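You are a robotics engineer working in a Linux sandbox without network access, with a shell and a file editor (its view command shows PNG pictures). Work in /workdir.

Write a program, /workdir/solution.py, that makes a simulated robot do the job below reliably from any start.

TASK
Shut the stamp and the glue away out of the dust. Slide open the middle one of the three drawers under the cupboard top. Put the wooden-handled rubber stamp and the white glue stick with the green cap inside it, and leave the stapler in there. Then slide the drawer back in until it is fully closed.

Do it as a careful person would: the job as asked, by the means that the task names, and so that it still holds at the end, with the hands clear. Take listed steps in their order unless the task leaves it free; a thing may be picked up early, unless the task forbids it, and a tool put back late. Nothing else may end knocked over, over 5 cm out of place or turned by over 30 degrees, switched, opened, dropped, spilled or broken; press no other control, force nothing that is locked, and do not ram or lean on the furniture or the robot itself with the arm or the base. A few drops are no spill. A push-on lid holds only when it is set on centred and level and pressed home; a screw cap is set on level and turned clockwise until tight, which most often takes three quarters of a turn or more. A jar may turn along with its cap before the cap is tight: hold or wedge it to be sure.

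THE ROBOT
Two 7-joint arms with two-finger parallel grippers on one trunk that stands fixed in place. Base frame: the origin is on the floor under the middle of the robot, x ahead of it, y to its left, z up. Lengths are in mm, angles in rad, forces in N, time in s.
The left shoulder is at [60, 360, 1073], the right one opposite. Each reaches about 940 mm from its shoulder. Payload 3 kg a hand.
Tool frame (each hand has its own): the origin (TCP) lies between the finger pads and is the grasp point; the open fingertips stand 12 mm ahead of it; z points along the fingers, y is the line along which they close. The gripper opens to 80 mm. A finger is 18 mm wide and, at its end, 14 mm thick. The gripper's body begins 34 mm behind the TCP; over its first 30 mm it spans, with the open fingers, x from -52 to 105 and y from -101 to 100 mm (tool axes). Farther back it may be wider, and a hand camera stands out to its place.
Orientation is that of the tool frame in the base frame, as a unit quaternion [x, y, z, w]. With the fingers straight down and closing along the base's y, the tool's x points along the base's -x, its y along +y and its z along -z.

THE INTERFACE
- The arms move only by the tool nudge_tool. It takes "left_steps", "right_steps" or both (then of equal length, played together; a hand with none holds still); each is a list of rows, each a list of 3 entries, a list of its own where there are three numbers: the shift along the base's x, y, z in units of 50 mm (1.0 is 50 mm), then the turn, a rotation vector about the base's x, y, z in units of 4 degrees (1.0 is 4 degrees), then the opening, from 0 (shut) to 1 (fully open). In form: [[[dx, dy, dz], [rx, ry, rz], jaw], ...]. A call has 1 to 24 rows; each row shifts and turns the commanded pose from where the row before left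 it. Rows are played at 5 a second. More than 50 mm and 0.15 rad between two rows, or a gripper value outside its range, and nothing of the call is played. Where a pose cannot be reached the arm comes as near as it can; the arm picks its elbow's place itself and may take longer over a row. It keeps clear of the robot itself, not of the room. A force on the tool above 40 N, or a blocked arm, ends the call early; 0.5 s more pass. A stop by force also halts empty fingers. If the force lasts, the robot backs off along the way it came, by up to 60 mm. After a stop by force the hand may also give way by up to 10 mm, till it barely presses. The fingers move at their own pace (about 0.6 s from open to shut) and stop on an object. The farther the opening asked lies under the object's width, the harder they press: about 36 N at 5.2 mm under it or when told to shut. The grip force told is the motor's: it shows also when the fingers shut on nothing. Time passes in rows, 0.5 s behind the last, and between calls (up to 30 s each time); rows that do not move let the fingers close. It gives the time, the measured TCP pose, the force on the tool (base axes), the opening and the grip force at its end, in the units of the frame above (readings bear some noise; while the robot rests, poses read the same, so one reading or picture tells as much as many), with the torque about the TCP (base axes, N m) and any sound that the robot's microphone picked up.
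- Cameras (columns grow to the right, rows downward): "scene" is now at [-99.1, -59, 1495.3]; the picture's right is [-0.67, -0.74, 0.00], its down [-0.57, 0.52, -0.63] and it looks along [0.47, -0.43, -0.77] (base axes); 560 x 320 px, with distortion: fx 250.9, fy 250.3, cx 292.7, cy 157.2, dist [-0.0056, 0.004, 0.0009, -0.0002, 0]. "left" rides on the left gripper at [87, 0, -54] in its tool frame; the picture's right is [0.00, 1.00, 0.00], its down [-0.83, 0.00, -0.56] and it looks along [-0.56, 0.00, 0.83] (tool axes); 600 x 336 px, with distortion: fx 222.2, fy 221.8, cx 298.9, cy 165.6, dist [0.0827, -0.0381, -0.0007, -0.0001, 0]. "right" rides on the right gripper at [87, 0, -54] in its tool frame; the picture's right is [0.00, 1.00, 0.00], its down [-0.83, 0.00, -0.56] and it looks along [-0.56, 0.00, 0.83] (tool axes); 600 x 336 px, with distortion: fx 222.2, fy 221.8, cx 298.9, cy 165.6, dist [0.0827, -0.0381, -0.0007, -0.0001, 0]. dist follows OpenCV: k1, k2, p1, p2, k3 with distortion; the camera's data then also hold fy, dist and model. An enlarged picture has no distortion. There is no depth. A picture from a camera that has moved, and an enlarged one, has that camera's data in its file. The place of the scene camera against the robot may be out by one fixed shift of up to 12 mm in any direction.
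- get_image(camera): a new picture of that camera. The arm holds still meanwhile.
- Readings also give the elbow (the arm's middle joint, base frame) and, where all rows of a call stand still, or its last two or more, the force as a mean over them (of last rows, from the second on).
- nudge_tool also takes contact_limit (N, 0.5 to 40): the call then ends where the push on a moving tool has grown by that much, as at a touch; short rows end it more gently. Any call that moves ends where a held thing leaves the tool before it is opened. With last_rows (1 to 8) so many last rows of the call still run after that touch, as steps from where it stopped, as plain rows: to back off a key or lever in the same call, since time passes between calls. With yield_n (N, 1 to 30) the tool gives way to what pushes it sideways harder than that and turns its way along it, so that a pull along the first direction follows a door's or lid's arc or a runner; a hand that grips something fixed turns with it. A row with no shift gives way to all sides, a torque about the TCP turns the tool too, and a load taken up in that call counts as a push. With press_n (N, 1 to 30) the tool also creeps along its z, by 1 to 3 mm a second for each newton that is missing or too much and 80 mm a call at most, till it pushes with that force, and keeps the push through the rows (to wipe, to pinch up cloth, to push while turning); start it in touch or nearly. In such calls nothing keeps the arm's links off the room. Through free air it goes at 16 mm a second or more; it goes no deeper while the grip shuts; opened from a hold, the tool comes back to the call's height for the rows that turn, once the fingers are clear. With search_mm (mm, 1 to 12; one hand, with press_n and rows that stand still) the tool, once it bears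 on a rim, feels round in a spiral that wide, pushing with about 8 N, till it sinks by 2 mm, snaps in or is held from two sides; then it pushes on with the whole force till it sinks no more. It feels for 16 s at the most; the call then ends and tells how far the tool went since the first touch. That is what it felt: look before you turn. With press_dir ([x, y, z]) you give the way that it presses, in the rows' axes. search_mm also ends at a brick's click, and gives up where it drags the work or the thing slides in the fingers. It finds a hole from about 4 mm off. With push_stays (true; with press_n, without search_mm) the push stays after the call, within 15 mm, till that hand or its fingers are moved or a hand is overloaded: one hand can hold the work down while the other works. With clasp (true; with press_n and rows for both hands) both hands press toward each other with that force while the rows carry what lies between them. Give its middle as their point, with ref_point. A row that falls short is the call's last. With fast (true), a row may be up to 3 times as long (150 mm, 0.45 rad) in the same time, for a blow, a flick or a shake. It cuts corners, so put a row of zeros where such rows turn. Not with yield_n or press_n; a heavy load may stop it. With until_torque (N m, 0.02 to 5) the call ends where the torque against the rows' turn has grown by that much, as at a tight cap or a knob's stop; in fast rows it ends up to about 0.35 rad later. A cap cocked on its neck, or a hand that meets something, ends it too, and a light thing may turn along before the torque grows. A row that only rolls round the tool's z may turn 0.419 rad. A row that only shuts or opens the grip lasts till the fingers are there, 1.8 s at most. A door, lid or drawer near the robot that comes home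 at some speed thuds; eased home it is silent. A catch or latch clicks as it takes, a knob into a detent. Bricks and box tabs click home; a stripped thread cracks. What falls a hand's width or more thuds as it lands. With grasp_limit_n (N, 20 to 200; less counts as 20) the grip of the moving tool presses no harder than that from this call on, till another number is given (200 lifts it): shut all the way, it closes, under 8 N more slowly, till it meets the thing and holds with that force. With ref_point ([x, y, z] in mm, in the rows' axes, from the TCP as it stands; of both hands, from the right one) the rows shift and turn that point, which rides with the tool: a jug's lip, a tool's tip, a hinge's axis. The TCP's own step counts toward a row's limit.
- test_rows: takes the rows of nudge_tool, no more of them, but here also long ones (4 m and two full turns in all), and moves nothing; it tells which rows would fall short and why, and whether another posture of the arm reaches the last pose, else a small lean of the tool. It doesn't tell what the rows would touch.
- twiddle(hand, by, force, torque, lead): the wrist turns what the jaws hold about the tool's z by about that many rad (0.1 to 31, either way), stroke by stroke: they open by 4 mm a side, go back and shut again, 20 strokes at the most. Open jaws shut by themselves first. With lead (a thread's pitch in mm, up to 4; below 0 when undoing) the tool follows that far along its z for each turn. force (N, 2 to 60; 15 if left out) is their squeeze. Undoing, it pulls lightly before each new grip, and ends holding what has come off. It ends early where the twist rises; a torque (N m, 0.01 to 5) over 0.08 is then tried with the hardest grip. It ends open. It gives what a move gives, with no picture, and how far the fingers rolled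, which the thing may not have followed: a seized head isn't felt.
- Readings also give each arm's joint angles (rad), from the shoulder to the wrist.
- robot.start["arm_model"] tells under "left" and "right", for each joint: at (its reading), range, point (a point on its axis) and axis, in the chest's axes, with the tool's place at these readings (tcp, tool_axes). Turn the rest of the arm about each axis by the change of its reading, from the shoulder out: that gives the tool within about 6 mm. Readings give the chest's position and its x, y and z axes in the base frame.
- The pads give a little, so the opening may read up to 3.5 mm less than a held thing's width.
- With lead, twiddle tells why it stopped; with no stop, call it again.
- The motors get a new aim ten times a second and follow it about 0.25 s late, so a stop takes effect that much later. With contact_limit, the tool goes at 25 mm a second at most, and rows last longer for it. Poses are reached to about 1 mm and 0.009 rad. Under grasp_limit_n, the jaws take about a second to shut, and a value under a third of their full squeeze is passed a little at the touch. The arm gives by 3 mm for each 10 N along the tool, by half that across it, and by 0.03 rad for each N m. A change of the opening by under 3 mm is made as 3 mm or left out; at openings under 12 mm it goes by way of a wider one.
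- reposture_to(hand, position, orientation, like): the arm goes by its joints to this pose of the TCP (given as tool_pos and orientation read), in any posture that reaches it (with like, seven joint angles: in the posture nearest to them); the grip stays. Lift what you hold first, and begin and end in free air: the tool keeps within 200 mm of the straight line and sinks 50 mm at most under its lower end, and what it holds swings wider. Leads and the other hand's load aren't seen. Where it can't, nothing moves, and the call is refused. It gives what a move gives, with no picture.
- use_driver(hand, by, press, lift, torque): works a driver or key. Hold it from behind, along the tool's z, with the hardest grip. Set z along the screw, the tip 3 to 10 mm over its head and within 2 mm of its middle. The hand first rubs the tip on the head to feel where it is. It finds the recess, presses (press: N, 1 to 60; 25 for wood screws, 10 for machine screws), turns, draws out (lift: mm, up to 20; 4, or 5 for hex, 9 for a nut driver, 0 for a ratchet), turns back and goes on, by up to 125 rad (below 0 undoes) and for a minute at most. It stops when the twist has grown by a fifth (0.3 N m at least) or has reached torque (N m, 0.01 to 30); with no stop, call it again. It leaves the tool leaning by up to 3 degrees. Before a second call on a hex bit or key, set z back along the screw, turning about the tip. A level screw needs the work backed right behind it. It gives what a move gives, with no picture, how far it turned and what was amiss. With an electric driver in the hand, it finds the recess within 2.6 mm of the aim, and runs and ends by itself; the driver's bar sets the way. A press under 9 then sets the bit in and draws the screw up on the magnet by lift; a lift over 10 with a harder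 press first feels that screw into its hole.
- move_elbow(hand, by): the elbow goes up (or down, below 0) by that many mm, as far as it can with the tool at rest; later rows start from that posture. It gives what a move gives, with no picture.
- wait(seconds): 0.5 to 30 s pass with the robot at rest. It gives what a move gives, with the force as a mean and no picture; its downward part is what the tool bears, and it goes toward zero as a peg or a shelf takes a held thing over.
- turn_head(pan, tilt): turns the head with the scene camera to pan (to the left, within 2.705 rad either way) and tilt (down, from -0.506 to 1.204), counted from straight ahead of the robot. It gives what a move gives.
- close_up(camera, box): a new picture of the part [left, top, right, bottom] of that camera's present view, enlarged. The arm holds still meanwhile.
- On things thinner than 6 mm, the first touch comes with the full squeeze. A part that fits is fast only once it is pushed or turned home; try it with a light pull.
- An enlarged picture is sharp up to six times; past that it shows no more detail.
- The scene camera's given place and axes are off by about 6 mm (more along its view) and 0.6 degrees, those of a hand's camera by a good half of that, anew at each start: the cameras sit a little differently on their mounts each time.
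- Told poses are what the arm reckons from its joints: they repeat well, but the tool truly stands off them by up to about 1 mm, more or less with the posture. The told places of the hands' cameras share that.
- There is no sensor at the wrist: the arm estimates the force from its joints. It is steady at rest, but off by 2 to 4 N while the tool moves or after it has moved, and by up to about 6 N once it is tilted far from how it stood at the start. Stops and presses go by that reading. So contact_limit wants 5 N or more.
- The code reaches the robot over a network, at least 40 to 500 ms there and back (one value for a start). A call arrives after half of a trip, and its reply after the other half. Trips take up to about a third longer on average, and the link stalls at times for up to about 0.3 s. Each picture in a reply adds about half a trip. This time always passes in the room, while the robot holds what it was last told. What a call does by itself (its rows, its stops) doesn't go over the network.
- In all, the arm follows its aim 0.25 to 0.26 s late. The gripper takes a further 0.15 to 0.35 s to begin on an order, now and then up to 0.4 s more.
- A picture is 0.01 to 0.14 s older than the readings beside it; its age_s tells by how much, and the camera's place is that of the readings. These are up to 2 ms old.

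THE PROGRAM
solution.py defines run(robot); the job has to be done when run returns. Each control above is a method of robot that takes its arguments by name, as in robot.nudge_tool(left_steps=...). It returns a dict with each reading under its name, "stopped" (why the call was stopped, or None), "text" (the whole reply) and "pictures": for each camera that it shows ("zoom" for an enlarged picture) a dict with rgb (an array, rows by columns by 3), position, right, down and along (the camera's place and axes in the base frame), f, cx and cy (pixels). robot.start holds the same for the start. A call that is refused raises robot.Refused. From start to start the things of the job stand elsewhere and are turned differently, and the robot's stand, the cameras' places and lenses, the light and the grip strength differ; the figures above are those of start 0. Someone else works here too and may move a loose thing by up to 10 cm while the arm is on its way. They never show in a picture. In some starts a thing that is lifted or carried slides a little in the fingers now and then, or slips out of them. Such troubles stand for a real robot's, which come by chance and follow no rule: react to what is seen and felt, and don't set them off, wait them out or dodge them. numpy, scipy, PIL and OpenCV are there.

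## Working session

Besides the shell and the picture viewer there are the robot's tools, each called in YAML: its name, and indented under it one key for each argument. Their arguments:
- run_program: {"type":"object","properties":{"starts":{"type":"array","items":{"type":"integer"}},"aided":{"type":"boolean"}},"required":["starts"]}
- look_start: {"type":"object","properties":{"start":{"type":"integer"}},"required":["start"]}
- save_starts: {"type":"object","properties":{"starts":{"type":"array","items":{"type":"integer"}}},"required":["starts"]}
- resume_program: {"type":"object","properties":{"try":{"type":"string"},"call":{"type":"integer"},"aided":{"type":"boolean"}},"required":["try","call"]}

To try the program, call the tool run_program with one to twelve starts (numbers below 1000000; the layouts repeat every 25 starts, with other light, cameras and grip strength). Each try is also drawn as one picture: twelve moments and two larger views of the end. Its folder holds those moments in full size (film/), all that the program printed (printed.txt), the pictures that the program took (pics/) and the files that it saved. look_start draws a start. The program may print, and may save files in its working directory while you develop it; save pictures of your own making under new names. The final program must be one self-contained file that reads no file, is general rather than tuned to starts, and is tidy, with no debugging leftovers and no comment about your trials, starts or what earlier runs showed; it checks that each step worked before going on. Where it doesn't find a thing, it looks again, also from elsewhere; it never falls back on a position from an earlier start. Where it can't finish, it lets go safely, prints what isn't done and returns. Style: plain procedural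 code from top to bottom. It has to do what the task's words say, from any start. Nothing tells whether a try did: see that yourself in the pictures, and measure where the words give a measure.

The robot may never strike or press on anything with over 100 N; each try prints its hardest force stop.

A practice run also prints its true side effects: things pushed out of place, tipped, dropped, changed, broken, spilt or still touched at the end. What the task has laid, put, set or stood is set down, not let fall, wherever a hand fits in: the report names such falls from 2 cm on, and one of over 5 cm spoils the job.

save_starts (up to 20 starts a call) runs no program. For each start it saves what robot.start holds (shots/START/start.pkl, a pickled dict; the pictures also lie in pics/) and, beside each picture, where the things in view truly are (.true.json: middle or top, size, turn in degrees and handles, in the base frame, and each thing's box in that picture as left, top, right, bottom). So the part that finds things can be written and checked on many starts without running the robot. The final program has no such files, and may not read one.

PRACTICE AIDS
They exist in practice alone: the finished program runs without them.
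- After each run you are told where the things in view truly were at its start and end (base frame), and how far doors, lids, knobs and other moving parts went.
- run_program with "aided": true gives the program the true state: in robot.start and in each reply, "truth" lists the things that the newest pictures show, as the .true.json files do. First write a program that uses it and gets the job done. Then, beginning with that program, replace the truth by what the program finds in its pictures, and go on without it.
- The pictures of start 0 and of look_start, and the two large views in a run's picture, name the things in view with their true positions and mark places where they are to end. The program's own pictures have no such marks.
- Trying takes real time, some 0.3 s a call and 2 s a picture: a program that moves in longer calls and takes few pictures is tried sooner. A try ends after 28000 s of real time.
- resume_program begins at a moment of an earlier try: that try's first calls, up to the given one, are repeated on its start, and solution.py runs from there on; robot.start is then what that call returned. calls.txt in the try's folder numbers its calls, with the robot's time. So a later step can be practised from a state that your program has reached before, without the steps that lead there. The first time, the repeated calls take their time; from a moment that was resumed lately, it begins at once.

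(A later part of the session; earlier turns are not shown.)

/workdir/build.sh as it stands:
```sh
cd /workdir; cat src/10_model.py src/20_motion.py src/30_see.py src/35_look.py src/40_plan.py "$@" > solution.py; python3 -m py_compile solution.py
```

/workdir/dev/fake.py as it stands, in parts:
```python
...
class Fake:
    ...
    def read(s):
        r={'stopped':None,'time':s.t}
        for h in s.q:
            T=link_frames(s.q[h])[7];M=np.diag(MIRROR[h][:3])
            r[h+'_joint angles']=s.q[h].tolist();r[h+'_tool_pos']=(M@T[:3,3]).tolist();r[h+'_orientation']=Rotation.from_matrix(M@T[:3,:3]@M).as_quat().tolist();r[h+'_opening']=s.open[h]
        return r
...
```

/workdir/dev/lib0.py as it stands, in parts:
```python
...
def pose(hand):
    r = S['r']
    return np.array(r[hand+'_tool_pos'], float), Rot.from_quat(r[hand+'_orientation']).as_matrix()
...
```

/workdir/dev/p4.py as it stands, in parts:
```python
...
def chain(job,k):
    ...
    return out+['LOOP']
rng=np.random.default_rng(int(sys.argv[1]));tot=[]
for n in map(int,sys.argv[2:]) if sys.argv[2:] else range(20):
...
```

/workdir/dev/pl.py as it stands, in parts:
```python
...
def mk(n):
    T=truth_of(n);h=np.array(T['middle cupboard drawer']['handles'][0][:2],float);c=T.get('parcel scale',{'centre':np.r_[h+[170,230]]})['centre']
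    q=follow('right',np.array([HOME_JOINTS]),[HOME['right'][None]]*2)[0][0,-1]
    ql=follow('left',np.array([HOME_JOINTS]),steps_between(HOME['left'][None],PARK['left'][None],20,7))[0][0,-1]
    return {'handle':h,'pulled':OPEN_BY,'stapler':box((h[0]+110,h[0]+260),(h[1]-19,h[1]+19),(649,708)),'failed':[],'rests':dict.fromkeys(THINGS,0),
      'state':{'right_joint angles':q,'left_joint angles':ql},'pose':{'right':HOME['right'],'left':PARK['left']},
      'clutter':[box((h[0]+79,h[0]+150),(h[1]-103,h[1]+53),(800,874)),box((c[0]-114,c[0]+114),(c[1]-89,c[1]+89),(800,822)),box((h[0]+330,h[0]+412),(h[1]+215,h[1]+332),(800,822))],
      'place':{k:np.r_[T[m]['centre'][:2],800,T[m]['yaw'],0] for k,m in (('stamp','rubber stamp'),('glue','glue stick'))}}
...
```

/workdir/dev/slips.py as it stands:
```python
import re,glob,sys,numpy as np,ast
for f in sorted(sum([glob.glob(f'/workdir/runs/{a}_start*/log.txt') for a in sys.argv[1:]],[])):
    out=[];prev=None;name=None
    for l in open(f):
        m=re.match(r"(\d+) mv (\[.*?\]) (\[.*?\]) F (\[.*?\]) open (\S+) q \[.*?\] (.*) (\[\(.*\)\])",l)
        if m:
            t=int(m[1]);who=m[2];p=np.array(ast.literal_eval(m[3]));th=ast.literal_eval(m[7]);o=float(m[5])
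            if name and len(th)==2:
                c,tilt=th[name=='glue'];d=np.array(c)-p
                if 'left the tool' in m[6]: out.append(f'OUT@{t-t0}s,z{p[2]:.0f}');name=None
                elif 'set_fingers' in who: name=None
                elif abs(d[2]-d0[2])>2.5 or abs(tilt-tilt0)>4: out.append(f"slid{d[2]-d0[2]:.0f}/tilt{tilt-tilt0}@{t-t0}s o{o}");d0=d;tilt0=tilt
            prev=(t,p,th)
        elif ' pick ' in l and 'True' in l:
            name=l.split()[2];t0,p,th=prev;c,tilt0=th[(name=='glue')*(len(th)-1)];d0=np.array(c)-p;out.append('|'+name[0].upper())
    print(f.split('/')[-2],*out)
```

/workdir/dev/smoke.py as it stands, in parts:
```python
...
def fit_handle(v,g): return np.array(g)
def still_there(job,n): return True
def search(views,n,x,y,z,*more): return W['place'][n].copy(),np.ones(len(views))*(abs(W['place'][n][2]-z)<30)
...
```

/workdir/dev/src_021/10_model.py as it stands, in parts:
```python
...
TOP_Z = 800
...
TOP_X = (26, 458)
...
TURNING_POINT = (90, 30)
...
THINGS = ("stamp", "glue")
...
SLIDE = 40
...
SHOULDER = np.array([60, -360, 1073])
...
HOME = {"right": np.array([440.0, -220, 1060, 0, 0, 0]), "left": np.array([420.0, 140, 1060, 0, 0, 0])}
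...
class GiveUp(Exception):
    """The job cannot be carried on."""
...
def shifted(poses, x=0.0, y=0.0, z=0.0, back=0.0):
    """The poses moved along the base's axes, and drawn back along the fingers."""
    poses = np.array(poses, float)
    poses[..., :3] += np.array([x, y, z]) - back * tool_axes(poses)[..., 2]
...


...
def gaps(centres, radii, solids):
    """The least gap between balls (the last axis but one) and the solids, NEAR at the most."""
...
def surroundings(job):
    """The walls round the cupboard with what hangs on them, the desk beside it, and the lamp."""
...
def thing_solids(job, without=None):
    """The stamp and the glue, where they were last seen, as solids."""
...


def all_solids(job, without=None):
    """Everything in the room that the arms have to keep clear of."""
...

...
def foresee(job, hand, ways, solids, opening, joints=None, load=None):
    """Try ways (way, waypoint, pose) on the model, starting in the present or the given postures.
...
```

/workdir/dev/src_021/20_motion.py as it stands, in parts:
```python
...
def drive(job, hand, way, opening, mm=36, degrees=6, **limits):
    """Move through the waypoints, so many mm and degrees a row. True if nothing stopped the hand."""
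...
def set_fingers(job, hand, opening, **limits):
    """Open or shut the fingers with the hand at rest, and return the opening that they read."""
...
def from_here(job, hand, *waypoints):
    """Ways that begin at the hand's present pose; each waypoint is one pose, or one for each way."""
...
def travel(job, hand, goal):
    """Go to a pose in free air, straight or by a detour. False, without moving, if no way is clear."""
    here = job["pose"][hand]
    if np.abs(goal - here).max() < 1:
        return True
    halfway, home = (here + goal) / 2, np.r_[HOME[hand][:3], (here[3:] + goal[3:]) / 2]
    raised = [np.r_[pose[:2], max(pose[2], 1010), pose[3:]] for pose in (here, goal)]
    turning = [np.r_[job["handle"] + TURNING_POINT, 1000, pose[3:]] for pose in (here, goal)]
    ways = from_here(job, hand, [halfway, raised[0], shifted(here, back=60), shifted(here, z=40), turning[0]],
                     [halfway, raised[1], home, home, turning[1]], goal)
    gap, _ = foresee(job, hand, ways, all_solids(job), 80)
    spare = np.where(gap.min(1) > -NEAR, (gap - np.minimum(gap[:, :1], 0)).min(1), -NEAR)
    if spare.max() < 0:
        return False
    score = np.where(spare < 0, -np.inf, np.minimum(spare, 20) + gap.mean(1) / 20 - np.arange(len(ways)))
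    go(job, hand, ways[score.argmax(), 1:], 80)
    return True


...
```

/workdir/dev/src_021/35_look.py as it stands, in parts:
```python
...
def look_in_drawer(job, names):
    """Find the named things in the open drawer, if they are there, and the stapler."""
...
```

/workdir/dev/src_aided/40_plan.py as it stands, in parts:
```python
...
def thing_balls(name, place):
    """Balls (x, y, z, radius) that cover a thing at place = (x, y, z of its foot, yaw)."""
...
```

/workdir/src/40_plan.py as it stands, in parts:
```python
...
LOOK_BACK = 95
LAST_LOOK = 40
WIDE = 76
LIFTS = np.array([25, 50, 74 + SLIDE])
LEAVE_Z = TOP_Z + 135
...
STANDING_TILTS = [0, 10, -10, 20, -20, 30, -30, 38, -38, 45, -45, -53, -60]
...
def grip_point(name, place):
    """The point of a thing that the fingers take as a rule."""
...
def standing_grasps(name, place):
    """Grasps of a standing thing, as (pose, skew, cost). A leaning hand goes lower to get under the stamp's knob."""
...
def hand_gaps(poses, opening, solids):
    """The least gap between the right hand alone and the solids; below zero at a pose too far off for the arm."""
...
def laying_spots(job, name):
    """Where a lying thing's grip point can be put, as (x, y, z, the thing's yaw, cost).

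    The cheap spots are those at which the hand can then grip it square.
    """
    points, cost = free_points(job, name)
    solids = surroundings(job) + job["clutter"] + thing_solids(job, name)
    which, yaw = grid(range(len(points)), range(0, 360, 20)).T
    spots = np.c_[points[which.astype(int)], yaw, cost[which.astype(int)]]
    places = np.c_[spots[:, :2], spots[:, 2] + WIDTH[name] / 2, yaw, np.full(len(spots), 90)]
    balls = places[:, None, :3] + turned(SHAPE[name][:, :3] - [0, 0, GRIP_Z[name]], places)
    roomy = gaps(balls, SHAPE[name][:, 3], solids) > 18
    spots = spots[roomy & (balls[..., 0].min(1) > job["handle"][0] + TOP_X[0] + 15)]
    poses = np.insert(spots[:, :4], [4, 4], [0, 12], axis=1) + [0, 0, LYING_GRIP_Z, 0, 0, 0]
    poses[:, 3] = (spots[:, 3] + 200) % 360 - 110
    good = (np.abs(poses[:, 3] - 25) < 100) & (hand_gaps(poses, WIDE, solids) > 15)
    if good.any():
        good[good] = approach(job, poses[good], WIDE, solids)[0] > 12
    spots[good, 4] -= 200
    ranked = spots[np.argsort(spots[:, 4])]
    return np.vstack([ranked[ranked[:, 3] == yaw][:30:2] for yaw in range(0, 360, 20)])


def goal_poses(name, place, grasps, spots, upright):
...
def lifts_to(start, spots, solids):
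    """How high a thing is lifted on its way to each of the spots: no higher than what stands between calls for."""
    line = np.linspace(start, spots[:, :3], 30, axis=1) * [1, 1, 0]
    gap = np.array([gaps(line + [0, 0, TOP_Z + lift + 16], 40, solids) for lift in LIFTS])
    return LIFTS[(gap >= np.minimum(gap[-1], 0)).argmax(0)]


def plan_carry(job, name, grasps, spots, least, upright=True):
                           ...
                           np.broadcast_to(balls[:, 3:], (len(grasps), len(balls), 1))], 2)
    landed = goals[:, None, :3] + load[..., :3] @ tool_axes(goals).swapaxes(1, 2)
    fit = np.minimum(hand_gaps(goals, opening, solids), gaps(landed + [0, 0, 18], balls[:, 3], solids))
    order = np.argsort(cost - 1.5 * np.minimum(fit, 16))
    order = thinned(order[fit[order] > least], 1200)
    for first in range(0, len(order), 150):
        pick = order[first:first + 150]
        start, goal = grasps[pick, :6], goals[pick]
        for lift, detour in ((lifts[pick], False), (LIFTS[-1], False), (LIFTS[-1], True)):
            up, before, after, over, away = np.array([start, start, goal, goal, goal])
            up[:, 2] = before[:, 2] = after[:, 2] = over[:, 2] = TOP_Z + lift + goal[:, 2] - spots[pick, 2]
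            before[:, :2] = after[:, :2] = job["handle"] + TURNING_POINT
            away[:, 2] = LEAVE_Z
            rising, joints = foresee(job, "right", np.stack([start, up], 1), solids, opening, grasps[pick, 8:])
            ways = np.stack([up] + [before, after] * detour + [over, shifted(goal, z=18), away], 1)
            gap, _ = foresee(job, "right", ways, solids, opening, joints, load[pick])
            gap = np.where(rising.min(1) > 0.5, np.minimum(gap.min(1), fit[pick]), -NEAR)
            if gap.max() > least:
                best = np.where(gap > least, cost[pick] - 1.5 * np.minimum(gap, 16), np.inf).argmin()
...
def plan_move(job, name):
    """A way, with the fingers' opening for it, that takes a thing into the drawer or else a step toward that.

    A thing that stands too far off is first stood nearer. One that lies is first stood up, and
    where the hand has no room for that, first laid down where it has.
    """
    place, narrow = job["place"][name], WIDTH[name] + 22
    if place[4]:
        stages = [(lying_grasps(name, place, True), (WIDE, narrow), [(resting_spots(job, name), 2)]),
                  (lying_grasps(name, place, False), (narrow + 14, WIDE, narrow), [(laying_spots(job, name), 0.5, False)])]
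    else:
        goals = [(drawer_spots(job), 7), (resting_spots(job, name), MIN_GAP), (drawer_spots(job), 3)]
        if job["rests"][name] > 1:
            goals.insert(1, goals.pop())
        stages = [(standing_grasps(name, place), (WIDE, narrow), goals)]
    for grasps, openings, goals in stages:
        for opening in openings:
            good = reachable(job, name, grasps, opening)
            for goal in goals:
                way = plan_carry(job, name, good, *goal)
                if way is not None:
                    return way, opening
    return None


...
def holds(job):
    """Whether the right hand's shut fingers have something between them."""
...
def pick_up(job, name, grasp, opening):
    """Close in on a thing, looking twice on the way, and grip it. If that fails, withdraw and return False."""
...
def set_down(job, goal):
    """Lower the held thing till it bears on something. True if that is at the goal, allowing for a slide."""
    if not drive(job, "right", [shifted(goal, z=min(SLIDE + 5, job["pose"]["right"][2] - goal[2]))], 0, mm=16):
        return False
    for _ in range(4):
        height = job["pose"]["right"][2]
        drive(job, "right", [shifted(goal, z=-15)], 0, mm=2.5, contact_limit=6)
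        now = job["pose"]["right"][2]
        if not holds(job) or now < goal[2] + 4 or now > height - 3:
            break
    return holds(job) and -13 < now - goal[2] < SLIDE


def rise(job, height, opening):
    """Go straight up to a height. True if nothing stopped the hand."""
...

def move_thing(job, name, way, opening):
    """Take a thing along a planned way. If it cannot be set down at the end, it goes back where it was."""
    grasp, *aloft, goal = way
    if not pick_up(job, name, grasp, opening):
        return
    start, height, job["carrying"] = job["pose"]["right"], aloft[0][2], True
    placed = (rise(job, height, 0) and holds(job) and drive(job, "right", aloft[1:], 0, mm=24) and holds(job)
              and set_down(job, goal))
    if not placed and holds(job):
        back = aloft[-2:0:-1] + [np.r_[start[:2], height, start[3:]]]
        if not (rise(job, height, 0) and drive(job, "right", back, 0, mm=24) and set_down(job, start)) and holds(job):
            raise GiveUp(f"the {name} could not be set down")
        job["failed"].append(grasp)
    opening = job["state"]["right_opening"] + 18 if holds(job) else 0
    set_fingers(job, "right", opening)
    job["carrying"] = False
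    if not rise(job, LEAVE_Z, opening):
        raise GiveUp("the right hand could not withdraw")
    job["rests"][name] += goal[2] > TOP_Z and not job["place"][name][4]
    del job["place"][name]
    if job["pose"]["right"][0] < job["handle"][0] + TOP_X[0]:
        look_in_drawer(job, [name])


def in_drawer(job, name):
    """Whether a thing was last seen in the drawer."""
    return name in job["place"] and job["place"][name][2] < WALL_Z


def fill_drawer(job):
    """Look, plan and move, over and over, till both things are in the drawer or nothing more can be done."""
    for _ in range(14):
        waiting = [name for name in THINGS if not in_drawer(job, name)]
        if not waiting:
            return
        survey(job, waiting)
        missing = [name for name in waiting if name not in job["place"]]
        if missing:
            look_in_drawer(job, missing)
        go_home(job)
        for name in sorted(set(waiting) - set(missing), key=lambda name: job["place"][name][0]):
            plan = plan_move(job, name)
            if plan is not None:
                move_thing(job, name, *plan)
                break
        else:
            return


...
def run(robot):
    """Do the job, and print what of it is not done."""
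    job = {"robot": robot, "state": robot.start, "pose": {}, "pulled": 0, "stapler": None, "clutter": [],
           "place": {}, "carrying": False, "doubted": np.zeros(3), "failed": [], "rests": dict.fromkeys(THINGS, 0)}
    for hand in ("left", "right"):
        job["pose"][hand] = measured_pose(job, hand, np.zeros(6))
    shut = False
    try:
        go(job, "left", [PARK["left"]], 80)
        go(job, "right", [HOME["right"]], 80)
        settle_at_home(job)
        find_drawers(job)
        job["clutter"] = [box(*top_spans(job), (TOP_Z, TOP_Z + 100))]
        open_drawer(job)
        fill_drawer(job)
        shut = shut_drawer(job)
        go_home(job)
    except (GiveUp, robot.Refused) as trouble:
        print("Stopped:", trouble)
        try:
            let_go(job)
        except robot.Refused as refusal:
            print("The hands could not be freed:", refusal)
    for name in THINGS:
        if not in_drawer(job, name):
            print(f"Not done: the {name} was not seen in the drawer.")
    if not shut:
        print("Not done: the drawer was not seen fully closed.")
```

run_program:
  starts: [59,55,57,63]
  aided: true

```text
start 59: the program ran to its end; ended at 326 s after 159 calls; force stops 0; side effects: glue stick was dropped, not set down; picture: runs/022_start59/film.png
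truly, at the start (base frame, mm): middle cupboard drawer middle [711.0, -195.0, 685.0], slid to 0.0 (shut 0.0, open 290.0); rubber stamp middle [585.0, -27.0, 839.0], turned -125.0 degrees; glue stick middle [825.0, -84.0, 848.0], turned -40.0 degrees; parcel scale tare button middle [604.0, 52.0, 819.0], slid to -0.0 (shut 0.0, open 2.0); parcel scale middle [690.0, 107.0, 809.0], turned -90.0 degrees; tape dispenser middle [640.0, -220.0, 836.0], turned -90.0 degrees; left cupboard drawer middle [709.0, 38.0, 685.0], slid to 0.0 (shut 0.0, open 290.0); owl pouch middle [727.0, 336.0, 759.0], its own corners [[614.0, 418.0, 762.0], [609.0, 272.0, 766.0], [649.0, 247.0, 761.0], [914.0, 331.0, 762.0]], 98% lying open
truly, at the end (base frame, mm): middle cupboard drawer middle [711.0, -195.0, 685.0], slid to 0.0 (shut 0.0, open 290.0); rubber stamp middle [704.0, -251.0, 688.0], turned -170.0 degrees; glue stick middle [816.0, -121.0, 662.0], turned -107.0 degrees; tape dispenser middle [640.0, -220.0, 836.0], turned -90.0 degrees; parcel scale tare button middle [604.0, 52.0, 819.0], slid to -0.0 (shut 0.0, open 2.0)
truly, parts that move: middle cupboard drawer slides from 0 (shut) to 290 (open) mm: 0 at the start, 0 to 276.7 on the way, 0 at the end; parcel scale tare button slides from 0 (shut) to 2 (open) mm: -0 at the start, -0 to -0 on the way, -0 at the end; left cupboard drawer slides from 0 (shut) to 290 (open) mm: 0 at the start, 0 to 0 on the way, 0 at the end; right cupboard drawer slides from 0 (shut) to 290 (open) mm: 0 at the start, 0 to 0 on the way, 0 at the end; left cupboard door turns from 0 (shut) to 90 (open) degrees: 0 at the start, 0 to 0 on the way, 0 at the end; right cupboard door turns from 0 (shut) to 90 (open) degrees: 0 at the start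, 0 to 0 on the way, 0 at the end; stapler arm turns from 0 (shut) to 9 (open) degrees: -0 at the start, -0 to -0 on the way, -0 at the end; desk lamp switch slides from 0 (shut) to 2 (open) mm: -0 at the start, -0 to -0 on the way, -0 at the end
FAKE stamp [ 39.5 -30.6]
  VETO 101 stamp err [ 41.6 -31.4   0. ] 1 tilt 0
nopick stamp S in-1; FAKE glue [-11.3   4. ]
  VETO 193 glue err [-11.7   2.6   0.5] 40 tilt 0
nopick glue G in+40 FAILED;   STOP 242.7 ['drive', 'rise', 'move_thing'] [429.0, -136.8, 980.9] stopped in row 15 (right hand): the held thing left the tool; the commanded pose is now the measured one
  SOUND 242.7 ['drive', 'rise', 'move_thing'] ['heard: thud']
shut True 0.3 t 323

start 55: the program ran to its end; ended at 335 s after 155 calls; force stops 0; side effects: none; picture: runs/022_start55/film.png
truly, at the start (base frame, mm): middle cupboard drawer middle [711.0, -195.0, 685.0], slid to 0.0 (shut 0.0, open 290.0); rubber stamp middle [749.0, -270.0, 839.0], turned -131.0 degrees; glue stick middle [854.0, -295.0, 848.0], turned -102.0 degrees; parcel scale tare button middle [645.0, -25.0, 819.0], slid to -0.0 (shut 0.0, open 2.0); parcel scale middle [731.0, 30.0, 809.0], turned -90.0 degrees; tape dispenser middle [640.0, -220.0, 836.0], turned -90.0 degrees; desk lamp middle [781.0, -450.0, 1028.0], turned -90.0 degrees; left cupboard drawer middle [709.0, 39.0, 685.0], slid to 0.0 (shut 0.0, open 290.0); ink pad middle [900.0, 80.0, 807.0], turned -90.0 degrees
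truly, at the end (base frame, mm): middle cupboard drawer middle [711.0, -195.0, 685.0], slid to -0.0 (shut 0.0, open 290.0); rubber stamp middle [704.0, -254.0, 688.0], turned -175.0 degrees; glue stick middle [702.0, -137.0, 697.0], turned 33.0 degrees; tape dispenser middle [640.0, -220.0, 836.0], turned -90.0 degrees; parcel scale tare button middle [645.0, -25.0, 819.0], slid to -0.0 (shut 0.0, open 2.0)
truly, parts that move: middle cupboard drawer slides from 0 (shut) to 290 (open) mm: 0 at the start, 0 to 277.8 on the way, -0 at the end; parcel scale tare button slides from 0 (shut) to 2 (open) mm: -0 at the start, -0 to -0 on the way, -0 at the end; left cupboard drawer slides from 0 (shut) to 290 (open) mm: 0 at the start, 0 to 0 on the way, 0 at the end; right cupboard drawer slides from 0 (shut) to 290 (open) mm: 0 at the start, 0 to 0 on the way, 0 at the end; left cupboard door turns from 0 (shut) to 90 (open) degrees: 0 at the start, 0 to 0 on the way, 0 at the end; right cupboard door turns from 0 (shut) to 90 (open) degrees: 0 at the start, 0 to 0 on the way, 0 at the end; stapler arm turns from 0 (shut) to 9 (open) degrees: -0 at the start, -0 to -0 on the way, -0 at the end; desk lamp switch slides from 0 (shut) to 2 (open) mm: -0 at the start, -0 to -0 on the way, -0 at the end
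FAKE stamp [17.1 18.3]
  VETO 102 stamp err [15.7 19.3  0. ] -2 tilt 0
nopick stamp S in-0; FAKE glue [17.1 18.3]
  VETO 195 glue err [13.9 18.7  0.5] -78 tilt 0
nopick glue G in-0; shut True 0.5 t 331

start 57: the program ran to its end; ended at 263 s after 123 calls; force stops 0; side effects: none; picture: runs/022_start57/film.png
truly, at the start (base frame, mm): middle cupboard drawer middle [761.0, -145.0, 685.0], slid to 0.0 (shut 0.0, open 290.0); rubber stamp middle [823.0, -128.0, 839.0], turned -168.0 degrees; glue stick middle [894.0, -108.0, 848.0], turned -149.0 degrees; parcel scale tare button middle [620.0, 25.0, 819.0], slid to -0.0 (shut 0.0, open 2.0); parcel scale middle [706.0, 80.0, 809.0], turned -90.0 degrees; desk lamp middle [831.0, -400.0, 1028.0], turned -90.0 degrees; left cupboard drawer middle [759.0, 89.0, 685.0], slid to 0.0 (shut 0.0, open 290.0); owl pouch middle [777.0, 386.0, 759.0], its own corners [[664.0, 468.0, 762.0], [659.0, 322.0, 766.0], [699.0, 297.0, 761.0], [964.0, 381.0, 762.0]], 98% lying open; tape dispenser middle [690.0, -170.0, 836.0], turned -90.0 degrees; ink pad middle [950.0, 130.0, 807.0], turned -90.0 degrees; right cupboard drawer middle [759.0, -379.0, 685.0], slid to 0.0 (shut 0.0, open 290.0); desk lamp switch middle [903.0, -447.0, 822.0], slid to -0.0 (shut 0.0, open 2.0)
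truly, at the end (base frame, mm): middle cupboard drawer middle [761.0, -145.0, 685.0], slid to 0.0 (shut 0.0, open 290.0); rubber stamp middle [754.0, -204.0, 688.0], turned 148.0 degrees; glue stick middle [894.0, -108.0, 848.0], turned -149.0 degrees; tape dispenser middle [690.0, -170.0, 836.0], turned -90.0 degrees; parcel scale tare button middle [620.0, 25.0, 819.0], slid to -0.0 (shut 0.0, open 2.0)
truly, parts that move: middle cupboard drawer slides from 0 (shut) to 290 (open) mm: 0 at the start, 0 to 279.2 on the way, 0 at the end; parcel scale tare button slides from 0 (shut) to 2 (open) mm: -0 at the start, -0 to -0 on the way, -0 at the end; left cupboard drawer slides from 0 (shut) to 290 (open) mm: 0 at the start, 0 to 0 on the way, 0 at the end; right cupboard drawer slides from 0 (shut) to 290 (open) mm: 0 at the start, 0 to 0 on the way, 0 at the end; desk lamp switch slides from 0 (shut) to 2 (open) mm: -0 at the start, -0 to -0 on the way, -0 at the end; left cupboard door turns from 0 (shut) to 90 (open) degrees: 0 at the start, 0 to 0 on the way, 0 at the end; right cupboard door turns from 0 (shut) to 90 (open) degrees: 0 at the start, 0 to 0 on the way, 0 at the end; stapler arm turns from 0 (shut) to 9 (open) degrees: -0 at the start, -0 to -0 on the way, -0 at the end
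FAKE stamp [-23.1  -9.6]
  VETO 104 stamp err [-26.5 -10.1   0. ] -2 tilt 0
nopick stamp S in-1; FAKE glue [46.7 17.8]
shut True 0.6 t 260
Not done: the glue was not seen in the drawer.

start 63: the program ran to its end; ended at 330 s after 154 calls; force stops 0; side effects: none; picture: runs/022_start63/film.png
truly, at the start (base frame, mm): middle cupboard drawer middle [711.0, -245.0, 685.0], slid to 0.0 (shut 0.0, open 290.0); rubber stamp middle [753.0, -172.0, 839.0], turned 144.0 degrees; glue stick middle [678.0, -143.0, 848.0], turned -59.0 degrees; parcel scale tare button middle [604.0, -12.0, 819.0], slid to -0.0 (shut 0.0, open 2.0); parcel scale middle [690.0, 43.0, 809.0], turned -90.0 degrees; tape dispenser middle [640.0, -270.0, 836.0], turned -90.0 degrees
truly, at the end (base frame, mm): middle cupboard drawer middle [711.0, -245.0, 685.0], slid to -0.0 (shut 0.0, open 290.0); rubber stamp middle [704.0, -188.0, 688.0], turned 24.0 degrees; glue stick middle [705.0, -302.0, 697.0], turned -74.0 degrees; tape dispenser middle [640.0, -270.0, 836.0], turned -90.0 degrees; parcel scale tare button middle [604.0, -12.0, 819.0], slid to -0.0 (shut 0.0, open 2.0); parcel scale middle [690.0, 43.0, 809.0], turned -90.0 degrees
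truly, parts that move: middle cupboard drawer slides from 0 (shut) to 290 (open) mm: 0 at the start, 0 to 278.3 on the way, -0 at the end; parcel scale tare button slides from 0 (shut) to 2 (open) mm: -0 at the start, -0 to -0 on the way, -0 at the end; left cupboard drawer slides from 0 (shut) to 290 (open) mm: 0 at the start, 0 to 0 on the way, 0 at the end; right cupboard drawer slides from 0 (shut) to 290 (open) mm: 0 at the start, 0 to 0 on the way, 0 at the end; left cupboard door turns from 0 (shut) to 90 (open) degrees: 0 at the start, 0 to 0 on the way, 0 at the end; right cupboard door turns from 0 (shut) to 90 (open) degrees: 0 at the start, 0 to 0 on the way, 0 at the end; stapler arm turns from 0 (shut) to 9 (open) degrees: -0 at the start, -0 to -0 on the way, -0 at the end; desk lamp switch slides from 0 (shut) to 2 (open) mm: -0 at the start, -0 to -0 on the way, -0 at the end
FAKE glue [-24.1   6.5]
  VETO 102 glue err [-24.1   5.7   0.5] 59 tilt 0
nopick glue G in-1; FAKE stamp [ -1.4 -95. ]
  VETO 194 stamp err [ -2.3 -93.6   0. ] 2 tilt 0
nopick stamp S in-1; shut True 0.4 t 327
```

```bash
cd /workdir && python3 dev/slips.py 022 | grep 59; python3 - <<'E'
p='src/40_plan.py';s=open(p).read()
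s=s.replace("z=min(SLIDE + 5, job","z=min(SLIDE + 12, job")
s=s.replace("-13 < now - goal[2] < SLIDE","-13 < now - goal[2] < SLIDE + 4")
open(p,'w').write(s)
E
cat > dev/p12.py <<'E'
# things moved by up to 100 mm: is there a chain into the drawer?
src=open('/workdir/dev/p4.py').read();exec(src[:src.index('rng=np.random.default_rng(int')])
if len(sys.argv)>2: STANDING_TILTS+=eval(sys.argv[2])
tot=[]
for n in range(20):
  for k in THINGS:
    rng=np.random.default_rng([int(sys.argv[1]),n,len(k)]);job=mk(n);h=job['handle']
    for _ in range(500):
        a=rng.uniform(0,6.3);p=job['place'][k].copy();p[:2]+=rng.uniform(50,100)*np.array([np.cos(a),np.sin(a)]);b=thing_balls(k,p)
        if gaps(b[None,:,:3],b[:,3],job['clutter']+surroundings(job)+thing_solids(job,k))[0]>3 and 40<b[:,0].min()-h[0] and b[:,0].max()-h[0]<445: break
    job['place'][k]=p;o=[]
    left=sorted(THINGS,key=lambda k:job['place'][k][0])
    for m in left+left:
        if job['place'][m][2]>700: o+=[m[0]]+chain(job,m)
    ok=all(job['place'][m][2]<700 for m in THINGS);tot.append(ok)
    if not ok or len(o)>5: print(n,k,(p[:2]-h).round(),int(np.linalg.norm(p[:2]-SHOULDER[:2])),*o,flush=True)
print(sum(tot),len(tot))
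E
export OMP_NUM_THREADS=1; (python3 dev/p12.py 1 > /tmp/a.txt & python3 dev/p12.py 2 > /tmp/b.txt; wait); cat /tmp/a.txt /tmp/b.txt
```

```text
022_start59 |S |G slid-39/tilt1@2s o23.4 OUT@16s,z981
2 glue [394.  33.] 924 s stand(s0,y195,t-45>258,60,y150) in g FAIL g FAIL
10 glue [374. 111.] 921 s in g FAIL g FAIL
17 stamp [407. 119.] 955 g in s FAIL s FAIL
37 40
15 stamp [256. -51.] 877 g in s stand(s0,y165,t-30>218,-140,y120) stand(s0,y120,t-30>218,-140,y120) in
17 stamp [392. 158.] 951 g in s FAIL s FAIL
39 40
```

```bash
cd /workdir && export OMP_NUM_THREADS=1; (python3 dev/p12.py 1 "[53,60,68,-68,76,-76]" > /tmp/a.txt & python3 dev/p12.py 2 "[53,60,68,-68,76,-76]" > /tmp/b.txt; wait); cat /tmp/a.txt /tmp/b.txt
```

```text
2 glue [394.  33.] 924 s stand(s0,y195,t-45>258,60,y150) in g FAIL g FAIL
10 glue [374. 111.] 921 s in g FAIL g FAIL
17 stamp [407. 119.] 955 g in s FAIL s FAIL
37 40
15 stamp [256. -51.] 877 g in s stand(s0,y165,t-30>218,-140,y120) stand(s0,y120,t-30>218,-140,y120) in
17 stamp [392. 158.] 951 g in s FAIL s FAIL
39 40
```

```bash
cd /workdir && cat > dev/p13.py <<'E'
exec(open('/workdir/dev/pl.py').read())
STANDING_TILTS+=[53,60,68,-68,76,-76]
for n,k,xy in ((2,'glue',(394,33)),(10,'glue',(374,111)),(17,'stamp',(392,158))):
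    job=mk(n);job['place'].pop('glue' if k=='stamp' else 'stamp');job['place'][k][:2]=job['handle']+xy
    g=standing_grasps(k,job['place'][k]);S=all_solids(job,k)
    a=hand_gaps(g[:,:6],WIDE,[]);b=hand_gaps(g[:,:6],WIDE,S)
    print(n,k,len(g),'in reach',(a>0).sum(),'hand clear',(b>4).sum())
    G=g[b>4]
    if len(G):
        near=shifted(G[:,:6],back=LAST_LOOK);ways=from_here(job,'right',shifted(G[:,:6],back=LOOK_BACK,z=40),shifted(G[:,:6],back=LOOK_BACK),near,G[:,:6])
        gap,_=foresee(job,'right',ways,S,WIDE);gap0,q=foresee(job,'right',ways,[],WIDE)
        for i in np.argsort(-gap.min(1))[:6]: print('  ',G[i,2:6],round(gap[i].min()),(gap[i]>0).sum(),gap.shape[1],'free',round(gap0[i].min()),q[i])
    else: print(np.c_[g[a>0][:,2:6],b[a>0]][np.argsort(-b[a>0])[:6]])
E
python3 dev/p13.py
```

```text
2 glue 1311 in reach 0 hand clear 0
[]
10 glue 1311 in reach 30 hand clear 20
   [876.  30.   0.  60.] -60 39 41 free -60 [ 0.   1.5  0.7  0.6 -0.2  0.1 -0.7]
   [876. 180.   0. -60.] -60 39 41 free -60 [ 0.2  1.6  0.2  0.4 -1.1  0.3 -2.2]
   [876. 195.   0. -53.] -60 38 41 free -60 [ 0.1  1.5  0.6  0.5 -0.8  0.3 -2.9]
   [876. 210.   0. -60.] -60 32 41 free -60 [-0.   1.7  1.3  0.4 -1.   0.3 -3.6]
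   [884.   0.   0.  53.] -60 40 41 free -60 [ 0.2  1.4 -0.   0.6 -0.6  0.3  0.8]
   [884.  15.   0.  53.] -60 40 41 free -60 [ 0.2  1.4  0.2  0.7 -0.3  0.2  0.1]
17 stamp 874 in reach 0 hand clear 0
[]
```

```bash
cd /workdir && cat > dev/od.py <<'E'
import re,glob,ast,numpy as np
out={'glue':[],'stamp':[]}
for f in sorted(glob.glob('/workdir/runs/02*_start*/log.txt')):
    prev=None;name=None
    for l in open(f):
        m=re.match(r"(\d+) mv (\[.*?\]) (\[.*?\]) F (\[.*?\]) open (\S+) q \[.*?\] (.*) (\[\(.*\)\])",l)
        if m:
            p=np.array(ast.literal_eval(m[3]));th=ast.literal_eval(m[7]);o=float(m[5])
            if name and len(th)==2:
                out[name].append((round(o-o0,1),round(th[name=='glue'][0][2]-p[2]-d0)));name=None
            prev=(p,th,o)
        elif ' pick ' in l and 'True' in l:
            name=l.split()[2];p,th,o0=prev;d0=th[(name=='glue')*(len(th)-1)][0][2]-p[2]
for k in out: print(k,sorted(out[k]))
E
python3 dev/od.py
```

```text
glue [(-24.2, -106), (-0.9, -39), (0.0, -27), (0.0, -1), (0.0, -1), (0.0, -1), (0.0, -1), (0.0, -1), (0.0, -1), (0.0, 0), (0.0, 0), (0.0, 0), (0.0, 0), (0.0, 0), (0.0, 0), (0.0, 0), (0.0, 0), (0.0, 0), (0.0, 0), (0.0, 0), (0.0, 0)]
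stamp [(-29.6, -134), (-0.4, 0), (-0.3, 0), (-0.1, 0), (-0.1, 0), (0.0, 0), (0.0, 0), (0.0, 0), (0.0, 0), (0.0, 0), (0.0, 0), (0.0, 0), (0.0, 0), (0.0, 0), (0.0, 0), (0.0, 0), (0.0, 0), (0.0, 0), (0.0, 0), (0.0, 0), (0.0, 0), (0.0, 0), (0.0, 0), (0.0, 0), (0.0, 0), (0.2, -1), (0.4, 0)]
```

```bash
cd /workdir && python3 - <<'E'
p='src/40_plan.py';s=open(p).read()
old=s[s.index('def move_thing'):s.index('def in_drawer')]
new='''def lift(job, name, height):
    """Lift the gripped thing. False if it is lost, or if the fingers narrow as its end slides to their tips."""
    gripped = job["state"]["right_opening"]
    if not (rise(job, height, 0) and holds(job)):
        return False
    return job["state"]["right_opening"] > gripped - 0.6 or job["place"][name][4] > 0 or len(job["failed"]) > 2


def move_thing(job, name, way, opening):
    """Take a thing along a planned way. If it cannot be brought to the end, it goes back where it was."""
    grasp, up, *across, goal = way
    if not pick_up(job, name, grasp, opening):
        return
    start, job["carrying"] = job["pose"]["right"], True
    lifted = lift(job, name, up[2])
    placed = lifted and drive(job, "right", across, 0, mm=24) and holds(job) and set_down(job, goal)
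    if not placed and holds(job):
        back = across[-2::-1] + [np.r_[start[:2], up[2], start[3:]]]
        returned = not lifted or rise(job, up[2], 0) and drive(job, "right", back, 0, mm=24)
        if not (returned and set_down(job, start)) and holds(job):
            raise GiveUp(f"the {name} could not be set down")
        job["failed"].append(grasp)
    opening = job["state"]["right_opening"] + 18 if holds(job) else 0
    set_fingers(job, "right", opening)
    job["carrying"] = False
    if not rise(job, LEAVE_Z, opening):
        raise GiveUp("the right hand could not withdraw")
    job["rests"][name] += goal[2] > TOP_Z and not job["place"][name][4]
    del job["place"][name]
    if job["pose"]["right"][0] < job["handle"][0] + TOP_X[0]:
        look_in_drawer(job, [name])


'''
s=s.replace(old,new)
s=s.replace("for lift, detour in ((lifts[pick]","for height, detour in ((lifts[pick]").replace("TOP_Z + lift + goal[:, 2]","TOP_Z + height + goal[:, 2]")
s=s.replace("TOP_Z + lift + 16], 40, solids) for lift in LIFTS]","TOP_Z + height + 16], 40, solids) for height in LIFTS]")
open(p,'w').write(s)
E
grep -n "lift" src/40_plan.py | head -30; export OMP_NUM_THREADS=1; (python3 dev/smoke.py lie=glue 0 1 2 3 4 5 6 7 8 9 > /tmp/a.txt &  python3 dev/smoke.py lie=stamp 10 11 12 13 14 15 16 17 18 19 > /tmp/b.txt; wait); cat /tmp/a.txt /tmp/b.txt
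```

```text
256:def lifts_to(start, spots, solids):
257:    """How high a thing is lifted on its way to each of the spots: no higher than what stands between calls for."""
271:    lifts = lifts_to(grip_point(name, place), spots, solids)
272:    costs = grasps[:, 7, None] + spots[:, 4] + 0.3 * lifts * (spots[:, 2] == TOP_Z)
274:    grasps, spots, lifts = grasps[which], spots[where], lifts[where]
288:        for height, detour in ((lifts[pick], False), (LIFTS[-1], False), (LIFTS[-1], True)):
379:def lift(job, name, height):
393:    lifted = lift(job, name, up[2])
394:    placed = lifted and drive(job, "right", across, 0, mm=24) and holds(job) and set_down(job, goal)
397:        returned = not lifted or rise(job, up[2], 0) and drive(job, "right", back, 0, mm=24)
Stopped: the glue could not be set down
Not done: the stamp was not seen in the drawer.
Not done: the glue was not seen in the drawer.
Not done: the drawer was not seen fully closed.
0 [242. -60. 229.] g>in/90 sim 97 cpu 3
Stopped: the stamp could not be set down
Not done: the stamp was not seen in the drawer.
Not done: the glue was not seen in the drawer.
Not done: the drawer was not seen fully closed.
1 [319.  -6.  15.] s>in/0 sim 104 cpu 2
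Stopped: the glue could not be set down
Not done: the stamp was not seen in the drawer.
Not done: the glue was not seen in the drawer.
Not done: the drawer was not seen fully closed.
2 [302.   8. 293.] g>in/90 sim 109 cpu 2
Stopped: the glue could not be set down
Not done: the stamp was not seen in the drawer.
Not done: the glue was not seen in the drawer.
Not done: the drawer was not seen fully closed.
3 [207. -25.  10.] g>in/90 sim 88 cpu 2
Stopped: the stamp could not be set down
Not done: the stamp was not seen in the drawer.
Not done: the glue was not seen in the drawer.
Not done: the drawer was not seen fully closed.
4 [246. 172. 359.] s>in/0 sim 103 cpu 3
Stopped: the stamp could not be set down
Not done: the stamp was not seen in the drawer.
Not done: the glue was not seen in the drawer.
Not done: the drawer was not seen fully closed.
5 [ 325. -100.  189.] s>in/0 sim 104 cpu 3
Stopped: the glue could not be set down
Not done: the stamp was not seen in the drawer.
Not done: the glue was not seen in the drawer.
Not done: the drawer was not seen fully closed.
6 [101. 181. 336.] g>in/90 sim 95 cpu 2
Stopped: the stamp could not be set down
Not done: the stamp was not seen in the drawer.
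Not done: the glue was not seen in the drawer.
Not done: the drawer was not seen fully closed.
7 [315.  37. 206.] s>in/0 sim 105 cpu 2
Stopped: the stamp could not be set down
Not done: the stamp was not seen in the drawer.
Not done: the glue was not seen in the drawer.
Not done: the drawer was not seen fully closed.
8 [309.   1. 214.] s>in/0 sim 111 cpu 2
Stopped: the stamp could not be set down
Not done: the stamp was not seen in the drawer.
Not done: the glue was not seen in the drawer.
Not done: the drawer was not seen fully closed.
9 [296. 111. 141.] s>in/0 sim 96 cpu 3
Stopped: the stamp could not be set down
Not done: the stamp was not seen in the drawer.
Not done: the glue was not seen in the drawer.
Not done: the drawer was not seen fully closed.
10 [282. -26. 229.] s>in/90 sim 112 cpu 3
Stopped: the glue could not be set down
Not done: the stamp was not seen in the drawer.
Not done: the glue was not seen in the drawer.
Not done: the drawer was not seen fully closed.
11 [277.  28.  15.] g>in/0 sim 102 cpu 4
Stopped: the glue could not be set down
Not done: the stamp was not seen in the drawer.
Not done: the glue was not seen in the drawer.
Not done: the drawer was not seen fully closed.
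12 [407.  44. 293.] g>in/0 sim 102 cpu 3
Stopped: the glue could not be set down
Not done: the stamp was not seen in the drawer.
Not done: the glue was not seen in the drawer.
Not done: the drawer was not seen fully closed.
13 [224.  73. 218.] g>in/0 sim 104 cpu 3
Stopped: the stamp could not be set down
Not done: the stamp was not seen in the drawer.
Not done: the glue was not seen in the drawer.
Not done: the drawer was not seen fully closed.
14 [283. -16. 196.] s>in/90 sim 101 cpu 2
Stopped: the glue could not be set down
Not done: the stamp was not seen in the drawer.
Not done: the glue was not seen in the drawer.
Not done: the drawer was not seen fully closed.
15 [223. -11. 309.] x g>in/0 sim 82 cpu 2
Stopped: the glue could not be set down
Not done: the stamp was not seen in the drawer.
Not done: the glue was not seen in the drawer.
Not done: the drawer was not seen fully closed.
16 [205. 122. 263.] g>in/0 sim 97 cpu 3
Stopped: the glue could not be set down
Not done: the stamp was not seen in the drawer.
Not done: the glue was not seen in the drawer.
Not done: the drawer was not seen fully closed.
17 [339. 170. 108.] g>in/0 sim 108 cpu 3
Stopped: the glue could not be set down
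Not done: the stamp was not seen in the drawer.
Not done: the glue was not seen in the drawer.
Not done: the drawer was not seen fully closed.
18 [286.  86.  10.] g>in/0 sim 104 cpu 2
Stopped: the glue could not be set down
Not done: the stamp was not seen in the drawer.
Not done: the glue was not seen in the drawer.
Not done: the drawer was not seen fully closed.
19 [268. -16. 359.] g>in/0 sim 103 cpu 3
```

```bash
cd /workdir && sed -i 's/^def still_there(job,n): return True/&\ndef set_down(job,g): return drive(job,"right",[g],0)/' dev/smoke.py; export OMP_NUM_THREADS=1; (python3 dev/smoke.py lie=glue 0 1 2 3 4 5 6 7 8 9 > /tmp/a.txt &  python3 dev/smoke.py lie=stamp 10 11 12 13 14 15 16 17 18 19 > /tmp/b.txt; wait); cat /tmp/a.txt /tmp/b.txt | cut -c1-200
```

```text
0 [242. -60. 229.] g>top/90 g>top/0 g>in/0 s>in/0 sim 231 cpu 9
1 [319.  -6.  15.] s>in/0 g>top/90 g>top/0 g>in/0 sim 223 cpu 10
2 [302.   8. 293.] g>top/0 g>in/0 s>top/0 s>in/0 sim 241 cpu 8
Not done: the stamp was not seen in the drawer.
Not done: the glue was not seen in the drawer.
3 [207. -25.  10.] g>top/90 g>top/90 g>top/90 g>top/90 g>top/90 g>top/90 g>top/90 g>top/90 g>top/90 g>top/90 g>top/90 g>top/90 g>top/90 g>top/90 sim 500 cpu 20
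4 [246. 172. 359.] s>in/0 g>top/0 g>in/0 sim 194 cpu 8
5 [ 325. -100.  189.] s>in/0 g>top/0 g>in/0 sim 195 cpu 12
6 [101. 181. 336.] g>top/0 g>in/0 s>in/0 sim 199 cpu 7
7 [315.  37. 206.] s>in/0 g>top/90 g>top/0 g>in/0 sim 245 cpu 7
8 [309.   1. 214.] s>in/0 g>top/0 g>in/0 sim 205 cpu 6
9 [296. 111. 141.] s>in/0 g>top/90 g>top/0 g>in/0 sim 220 cpu 10
10 [282. -26. 229.] s>top/0 s>in/0 g>in/0 sim 206 cpu 6
11 [277.  28.  15.] g>in/0 s>top/0 s>in/0 sim 195 cpu 8
12 [407.  44. 293.] g>in/0 s>top/0 s>in/0 sim 202 cpu 8
13 [224.  73. 218.] g>in/0 s>top/0 s>in/0 sim 197 cpu 9
14 [283. -16. 196.] s>top/0 s>in/0 g>in/0 sim 203 cpu 8
15 [223. -11. 309.] x g>in/0 x s>top/90 x s>top/0 x s>in/0 sim 178 cpu 7
16 [205. 122. 263.] g>in/0 s>top/90 s>top/0 s>in/0 sim 229 cpu 9
Not done: the stamp was not seen in the drawer.
17 [339. 170. 108.] g>in/0 sim 150 cpu 4
18 [286.  86.  10.] g>in/0 s>top/90 s>top/0 s>in/0 sim 225 cpu 9
19 [268. -16. 359.] g>in/0 s>top/0 s>in/0 sim 198 cpu 7
```

```bash
cd /workdir && cat > dev/p14.py <<'E'
src=open('/workdir/dev/p4.py').read();exec(src[:src.index('rng=np.random.default_rng(int')])
for keep in (True,False):
    rng=np.random.default_rng(0);job=mk(3);job['place']['glue']=np.r_[job['handle']+[207,-25],812,10,90]
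    if not keep: job['place'].pop('stamp')
    print(*chain(job,'glue'))
E
python3 dev/p14.py
```

```text
lay(s0,y-80,t0>222,-111,y-70) lay(s0,y-68,t0>222,-111,y-70) lay(s0,y111,t0>222,-111,y110) lay(s0,y-72,t0>222,-111,y-70) lay(s0,y110,t0>222,-111,y110) lay(s0,y-74,t0>222,-111,y-70) LOOP
lay(s15,y115,t0>218,-80,y30) stand(s0,y32,t8>58,-160,y150) in
```

```bash
cd /workdir && python3 - <<'E'
p='src/40_plan.py';s=open(p).read()
s=s.replace('''    The cheap spots are those at which the hand can then grip it square.
''','''    The cheap spots are those at which the hand can then grip it square, and where it has not lain yet.
''')
s=s.replace('''    spots[good, 4] -= 200
''','''    spots[good, 4] -= 200
    for place in job["lain"]:
        spots[:, 4] += 250 * ((np.linalg.norm(spots[:, :2] - grip_point(name, place)[:2], axis=1) < 45)
                              & (np.cos(np.radians(spots[:, 3] - place[3])) > 0.85))
''')
s=s.replace('''    if place[4]:
        stages = [(lying''','''    if place[4]:
        job["lain"].append(place)
        stages = [(lying''')
s=s.replace('''key=lambda name: job["place"][name][0]):''','''key=lambda name: tuple(job["place"][name][[4, 0]])):''')
s=s.replace('''"failed": [], "rests"''','''"failed": [], "lain": [], "rests"''')
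open(p,'w').write(s)
E
sed -i "s/'failed':\[\],/'failed':[],'lain':[],/" dev/pl.py; export OMP_NUM_THREADS=1; python3 dev/p14.py; (python3 dev/smoke.py lie=glue seed=1 0 1 2 3 4 5 6 7 8 9 10 11 12 13 14 15 16 17 18 19 > /tmp/a.txt &  python3 dev/smoke.py lie=glue seed=2 0 1 2 3 4 5 6 7 8 9 10 11 12 13 14 15 16 17 18 19 > /tmp/b.txt; wait); cat /tmp/a.txt /tmp/b.txt | sed 's/ sim.*//' | cut -c1-200
```

```text
lay(s0,y-80,t0>208,-6,y210) lay(s-15,y197,t-24>66,-201,y110) stand(s0,y-69,t24>218,-160,y120) in
lay(s15,y115,t0>218,-80,y30) stand(s0,y32,t8>58,-160,y150) in
0 [242. -60. 184.] s>in/0 g>top/90 g>top/0 g>in/0
1 [319.  -6.  52.] s>in/0 g>top/90 g>top/0 g>in/0
2 [302.   8. 112.] s>top/0 s>in/0 g>top/90 g>top/0 g>in/0
3 [207. -25. 119.] s>in/0 g>top/90 g>top/90 g>top/90 g>top/90 g>top/0 g>in/0
4 [246. 172.  48.] s>in/0 g>top/90 g>top/0 g>in/0
5 [ 325. -100.   73.] s>in/0 g>top/90 g>top/0 g>in/0
6 [101. 181. 346.] s>in/0 g>top/90 g>top/0 NOWAY[238.  80. 935. -30.   0.  50.] g>in/0
7 [315.  37. 195.] s>in/0 g>top/90 g>top/0 g>in/0
8 [309.   1.  58.] s>in/0 g>top/90 g>top/0 g>in/0
9 [296. 111. 186.] s>in/0 g>top/90 g>top/0 g>in/0
10 [346.  30.  14.] s>in/0 g>top/90 g>top/90 g>top/0 g>in/0
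11 [248. -87. 231.] s>in/0 g>top/90 g>top/0 g>in/0
12 [190.  33. 213.] s>in/0 g>top/0 g>in/0
13 [149. 102. 246.] s>in/0 g>top/0 g>in/0
14 [ 335. -122.   69.] s>in/0 g>top/90 g>top/0 g>in/0
15 [89. 92. 99.] x s>in/0 x g>top/90 x g>top/0 x g>in/0
16 [ 76. 107.  77.] s>in/0 g>top/90 g>top/0 g>in/0
17 [ 193. -125.  290.] s>top/0 s>in/0 g>top/90 g>top/0 g>in/0
18 [192. -33.  54.] s>in/0 g>top/0 g>in/0
19 [216.  44. 242.] s>in/0 g>top/90 g>top/0 g>in/0
0 [242. -60.  94.] s>in/0 g>top/0 g>in/0
1 [319.  -6. 293.] s>in/0 g>top/90 g>top/0 g>in/0
2 [302.   8. 216.] s>top/0 s>in/0 g>top/0 g>in/0
3 [207. -25. 348.] s>in/0 g>top/90 g>top/90 g>top/0 g>in/0
4 [246. 172. 321.] s>in/0 g>top/90 g>top/0 g>in/0
5 [ 325. -100.  115.] s>in/0 g>top/90 g>top/0 g>in/0
6 [101. 181.  39.] s>in/0 g>top/90 g>top/0 g>in/0
7 [315.  37.  73.] s>in/0 g>top/90 g>top/90 g>top/0 g>in/0
8 [309.   1. 186.] s>in/0 g>top/90 g>top/0 g>in/0
9 [296. 111. 310.] s>in/0 g>top/0 g>in/0
10 [346.  30. 249.] s>in/0 g>top/0 g>in/0
11 [248. -87. 188.] s>in/0 g>top/90 g>top/0 g>in/0
12 [190.  33.  36.] s>in/0 g>top/0 g>in/0
13 [149. 102. 253.] s>in/0 g>top/0 g>in/0
14 [ 335. -122.  139.] s>in/0 g>top/90 g>top/0 g>in/0
15 [ 89.  92. 147.] x s>in/0 x g>top/90 x g>top/0 x g>in/0
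16 [ 76. 107. 115.] s>in/0 g>top/0 NOWAY[118. 100. 935. 120.   0. -90.] g>in/0
17 [ 193. -125.  140.] s>top/0 s>in/0 g>top/0 NOWAY[  58. -160.  935.   30.    0.   82.] g>in/0
18 [192. -33. 188.] s>in/0 g>top/90 g>top/0 g>in/0
19 [216.  44. 221.] s>in/0 g>top/90 g>top/0 g>in/0
```

```bash
cd /workdir && python3 - <<'E'
p='src/20_motion.py';s=open(p).read()
old=s[s.index('    halfway, home = '):s.index('    gap, _ = foresee(job, hand, ways, all_solids(job), 80)')]
new='''    halfway, home = (here + goal) / 2, np.r_[HOME[hand][:3], (here[3:] + goal[3:]) / 2]
    raised = [np.r_[pose[:2], max(pose[2], 1010), pose[3:]] for pose in (here, goal)]
    routes = [(halfway, halfway), raised, (shifted(here, back=60), home), (shifted(here, z=40), home)]
    routes += [(first, np.r_[point, yaw, halfway[4], tilt]) for first in (shifted(here, z=5), raised[0])
               for point in (np.r_[job["handle"] + TURNING_POINT, 1000], raised[0][:3], home[:3])
               for yaw in (here[3], goal[3]) for tilt in (here[5], halfway[5], goal[5])]
    ways = from_here(job, hand, *np.swapaxes(routes, 0, 1), goal)
'''
s=s.replace(old,new);open(p,'w').write(s)
E
export OMP_NUM_THREADS=1; (python3 dev/smoke.py lie=glue seed=1 6 0 1 2 3 4 5  > /tmp/a.txt &  python3 dev/smoke.py lie=glue seed=2 0 1 2 3 4 5 6 7 8 9 10 11 12 13 14 15 16 17 > /tmp/b.txt; wait); cat /tmp/a.txt /tmp/b.txt | grep -e NOWAY -e Not -e '^1[567]' -e '^6'| cut -c1-200
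```

```text
6 [101. 181.  52.] s>in/0 g>top/90 g>top/0 g>in/0 sim 227 cpu 12
6 [101. 181.  39.] s>in/0 g>top/90 g>top/0 g>in/0 sim 227 cpu 12
15 [ 89.  92. 147.] x s>in/0 x g>top/90 x g>top/0 x g>in/0 sim 179 cpu 15
16 [ 76. 107. 115.] s>in/0 g>top/0 g>in/0 sim 211 cpu 11
17 [ 193. -125.  140.] s>top/0 s>in/0 g>top/0 g>in/0 sim 234 cpu 13
```

```bash
cd /workdir && sh build.sh dev/hooks.py && cp -r src dev/src_023
```

```text
(no output)
```

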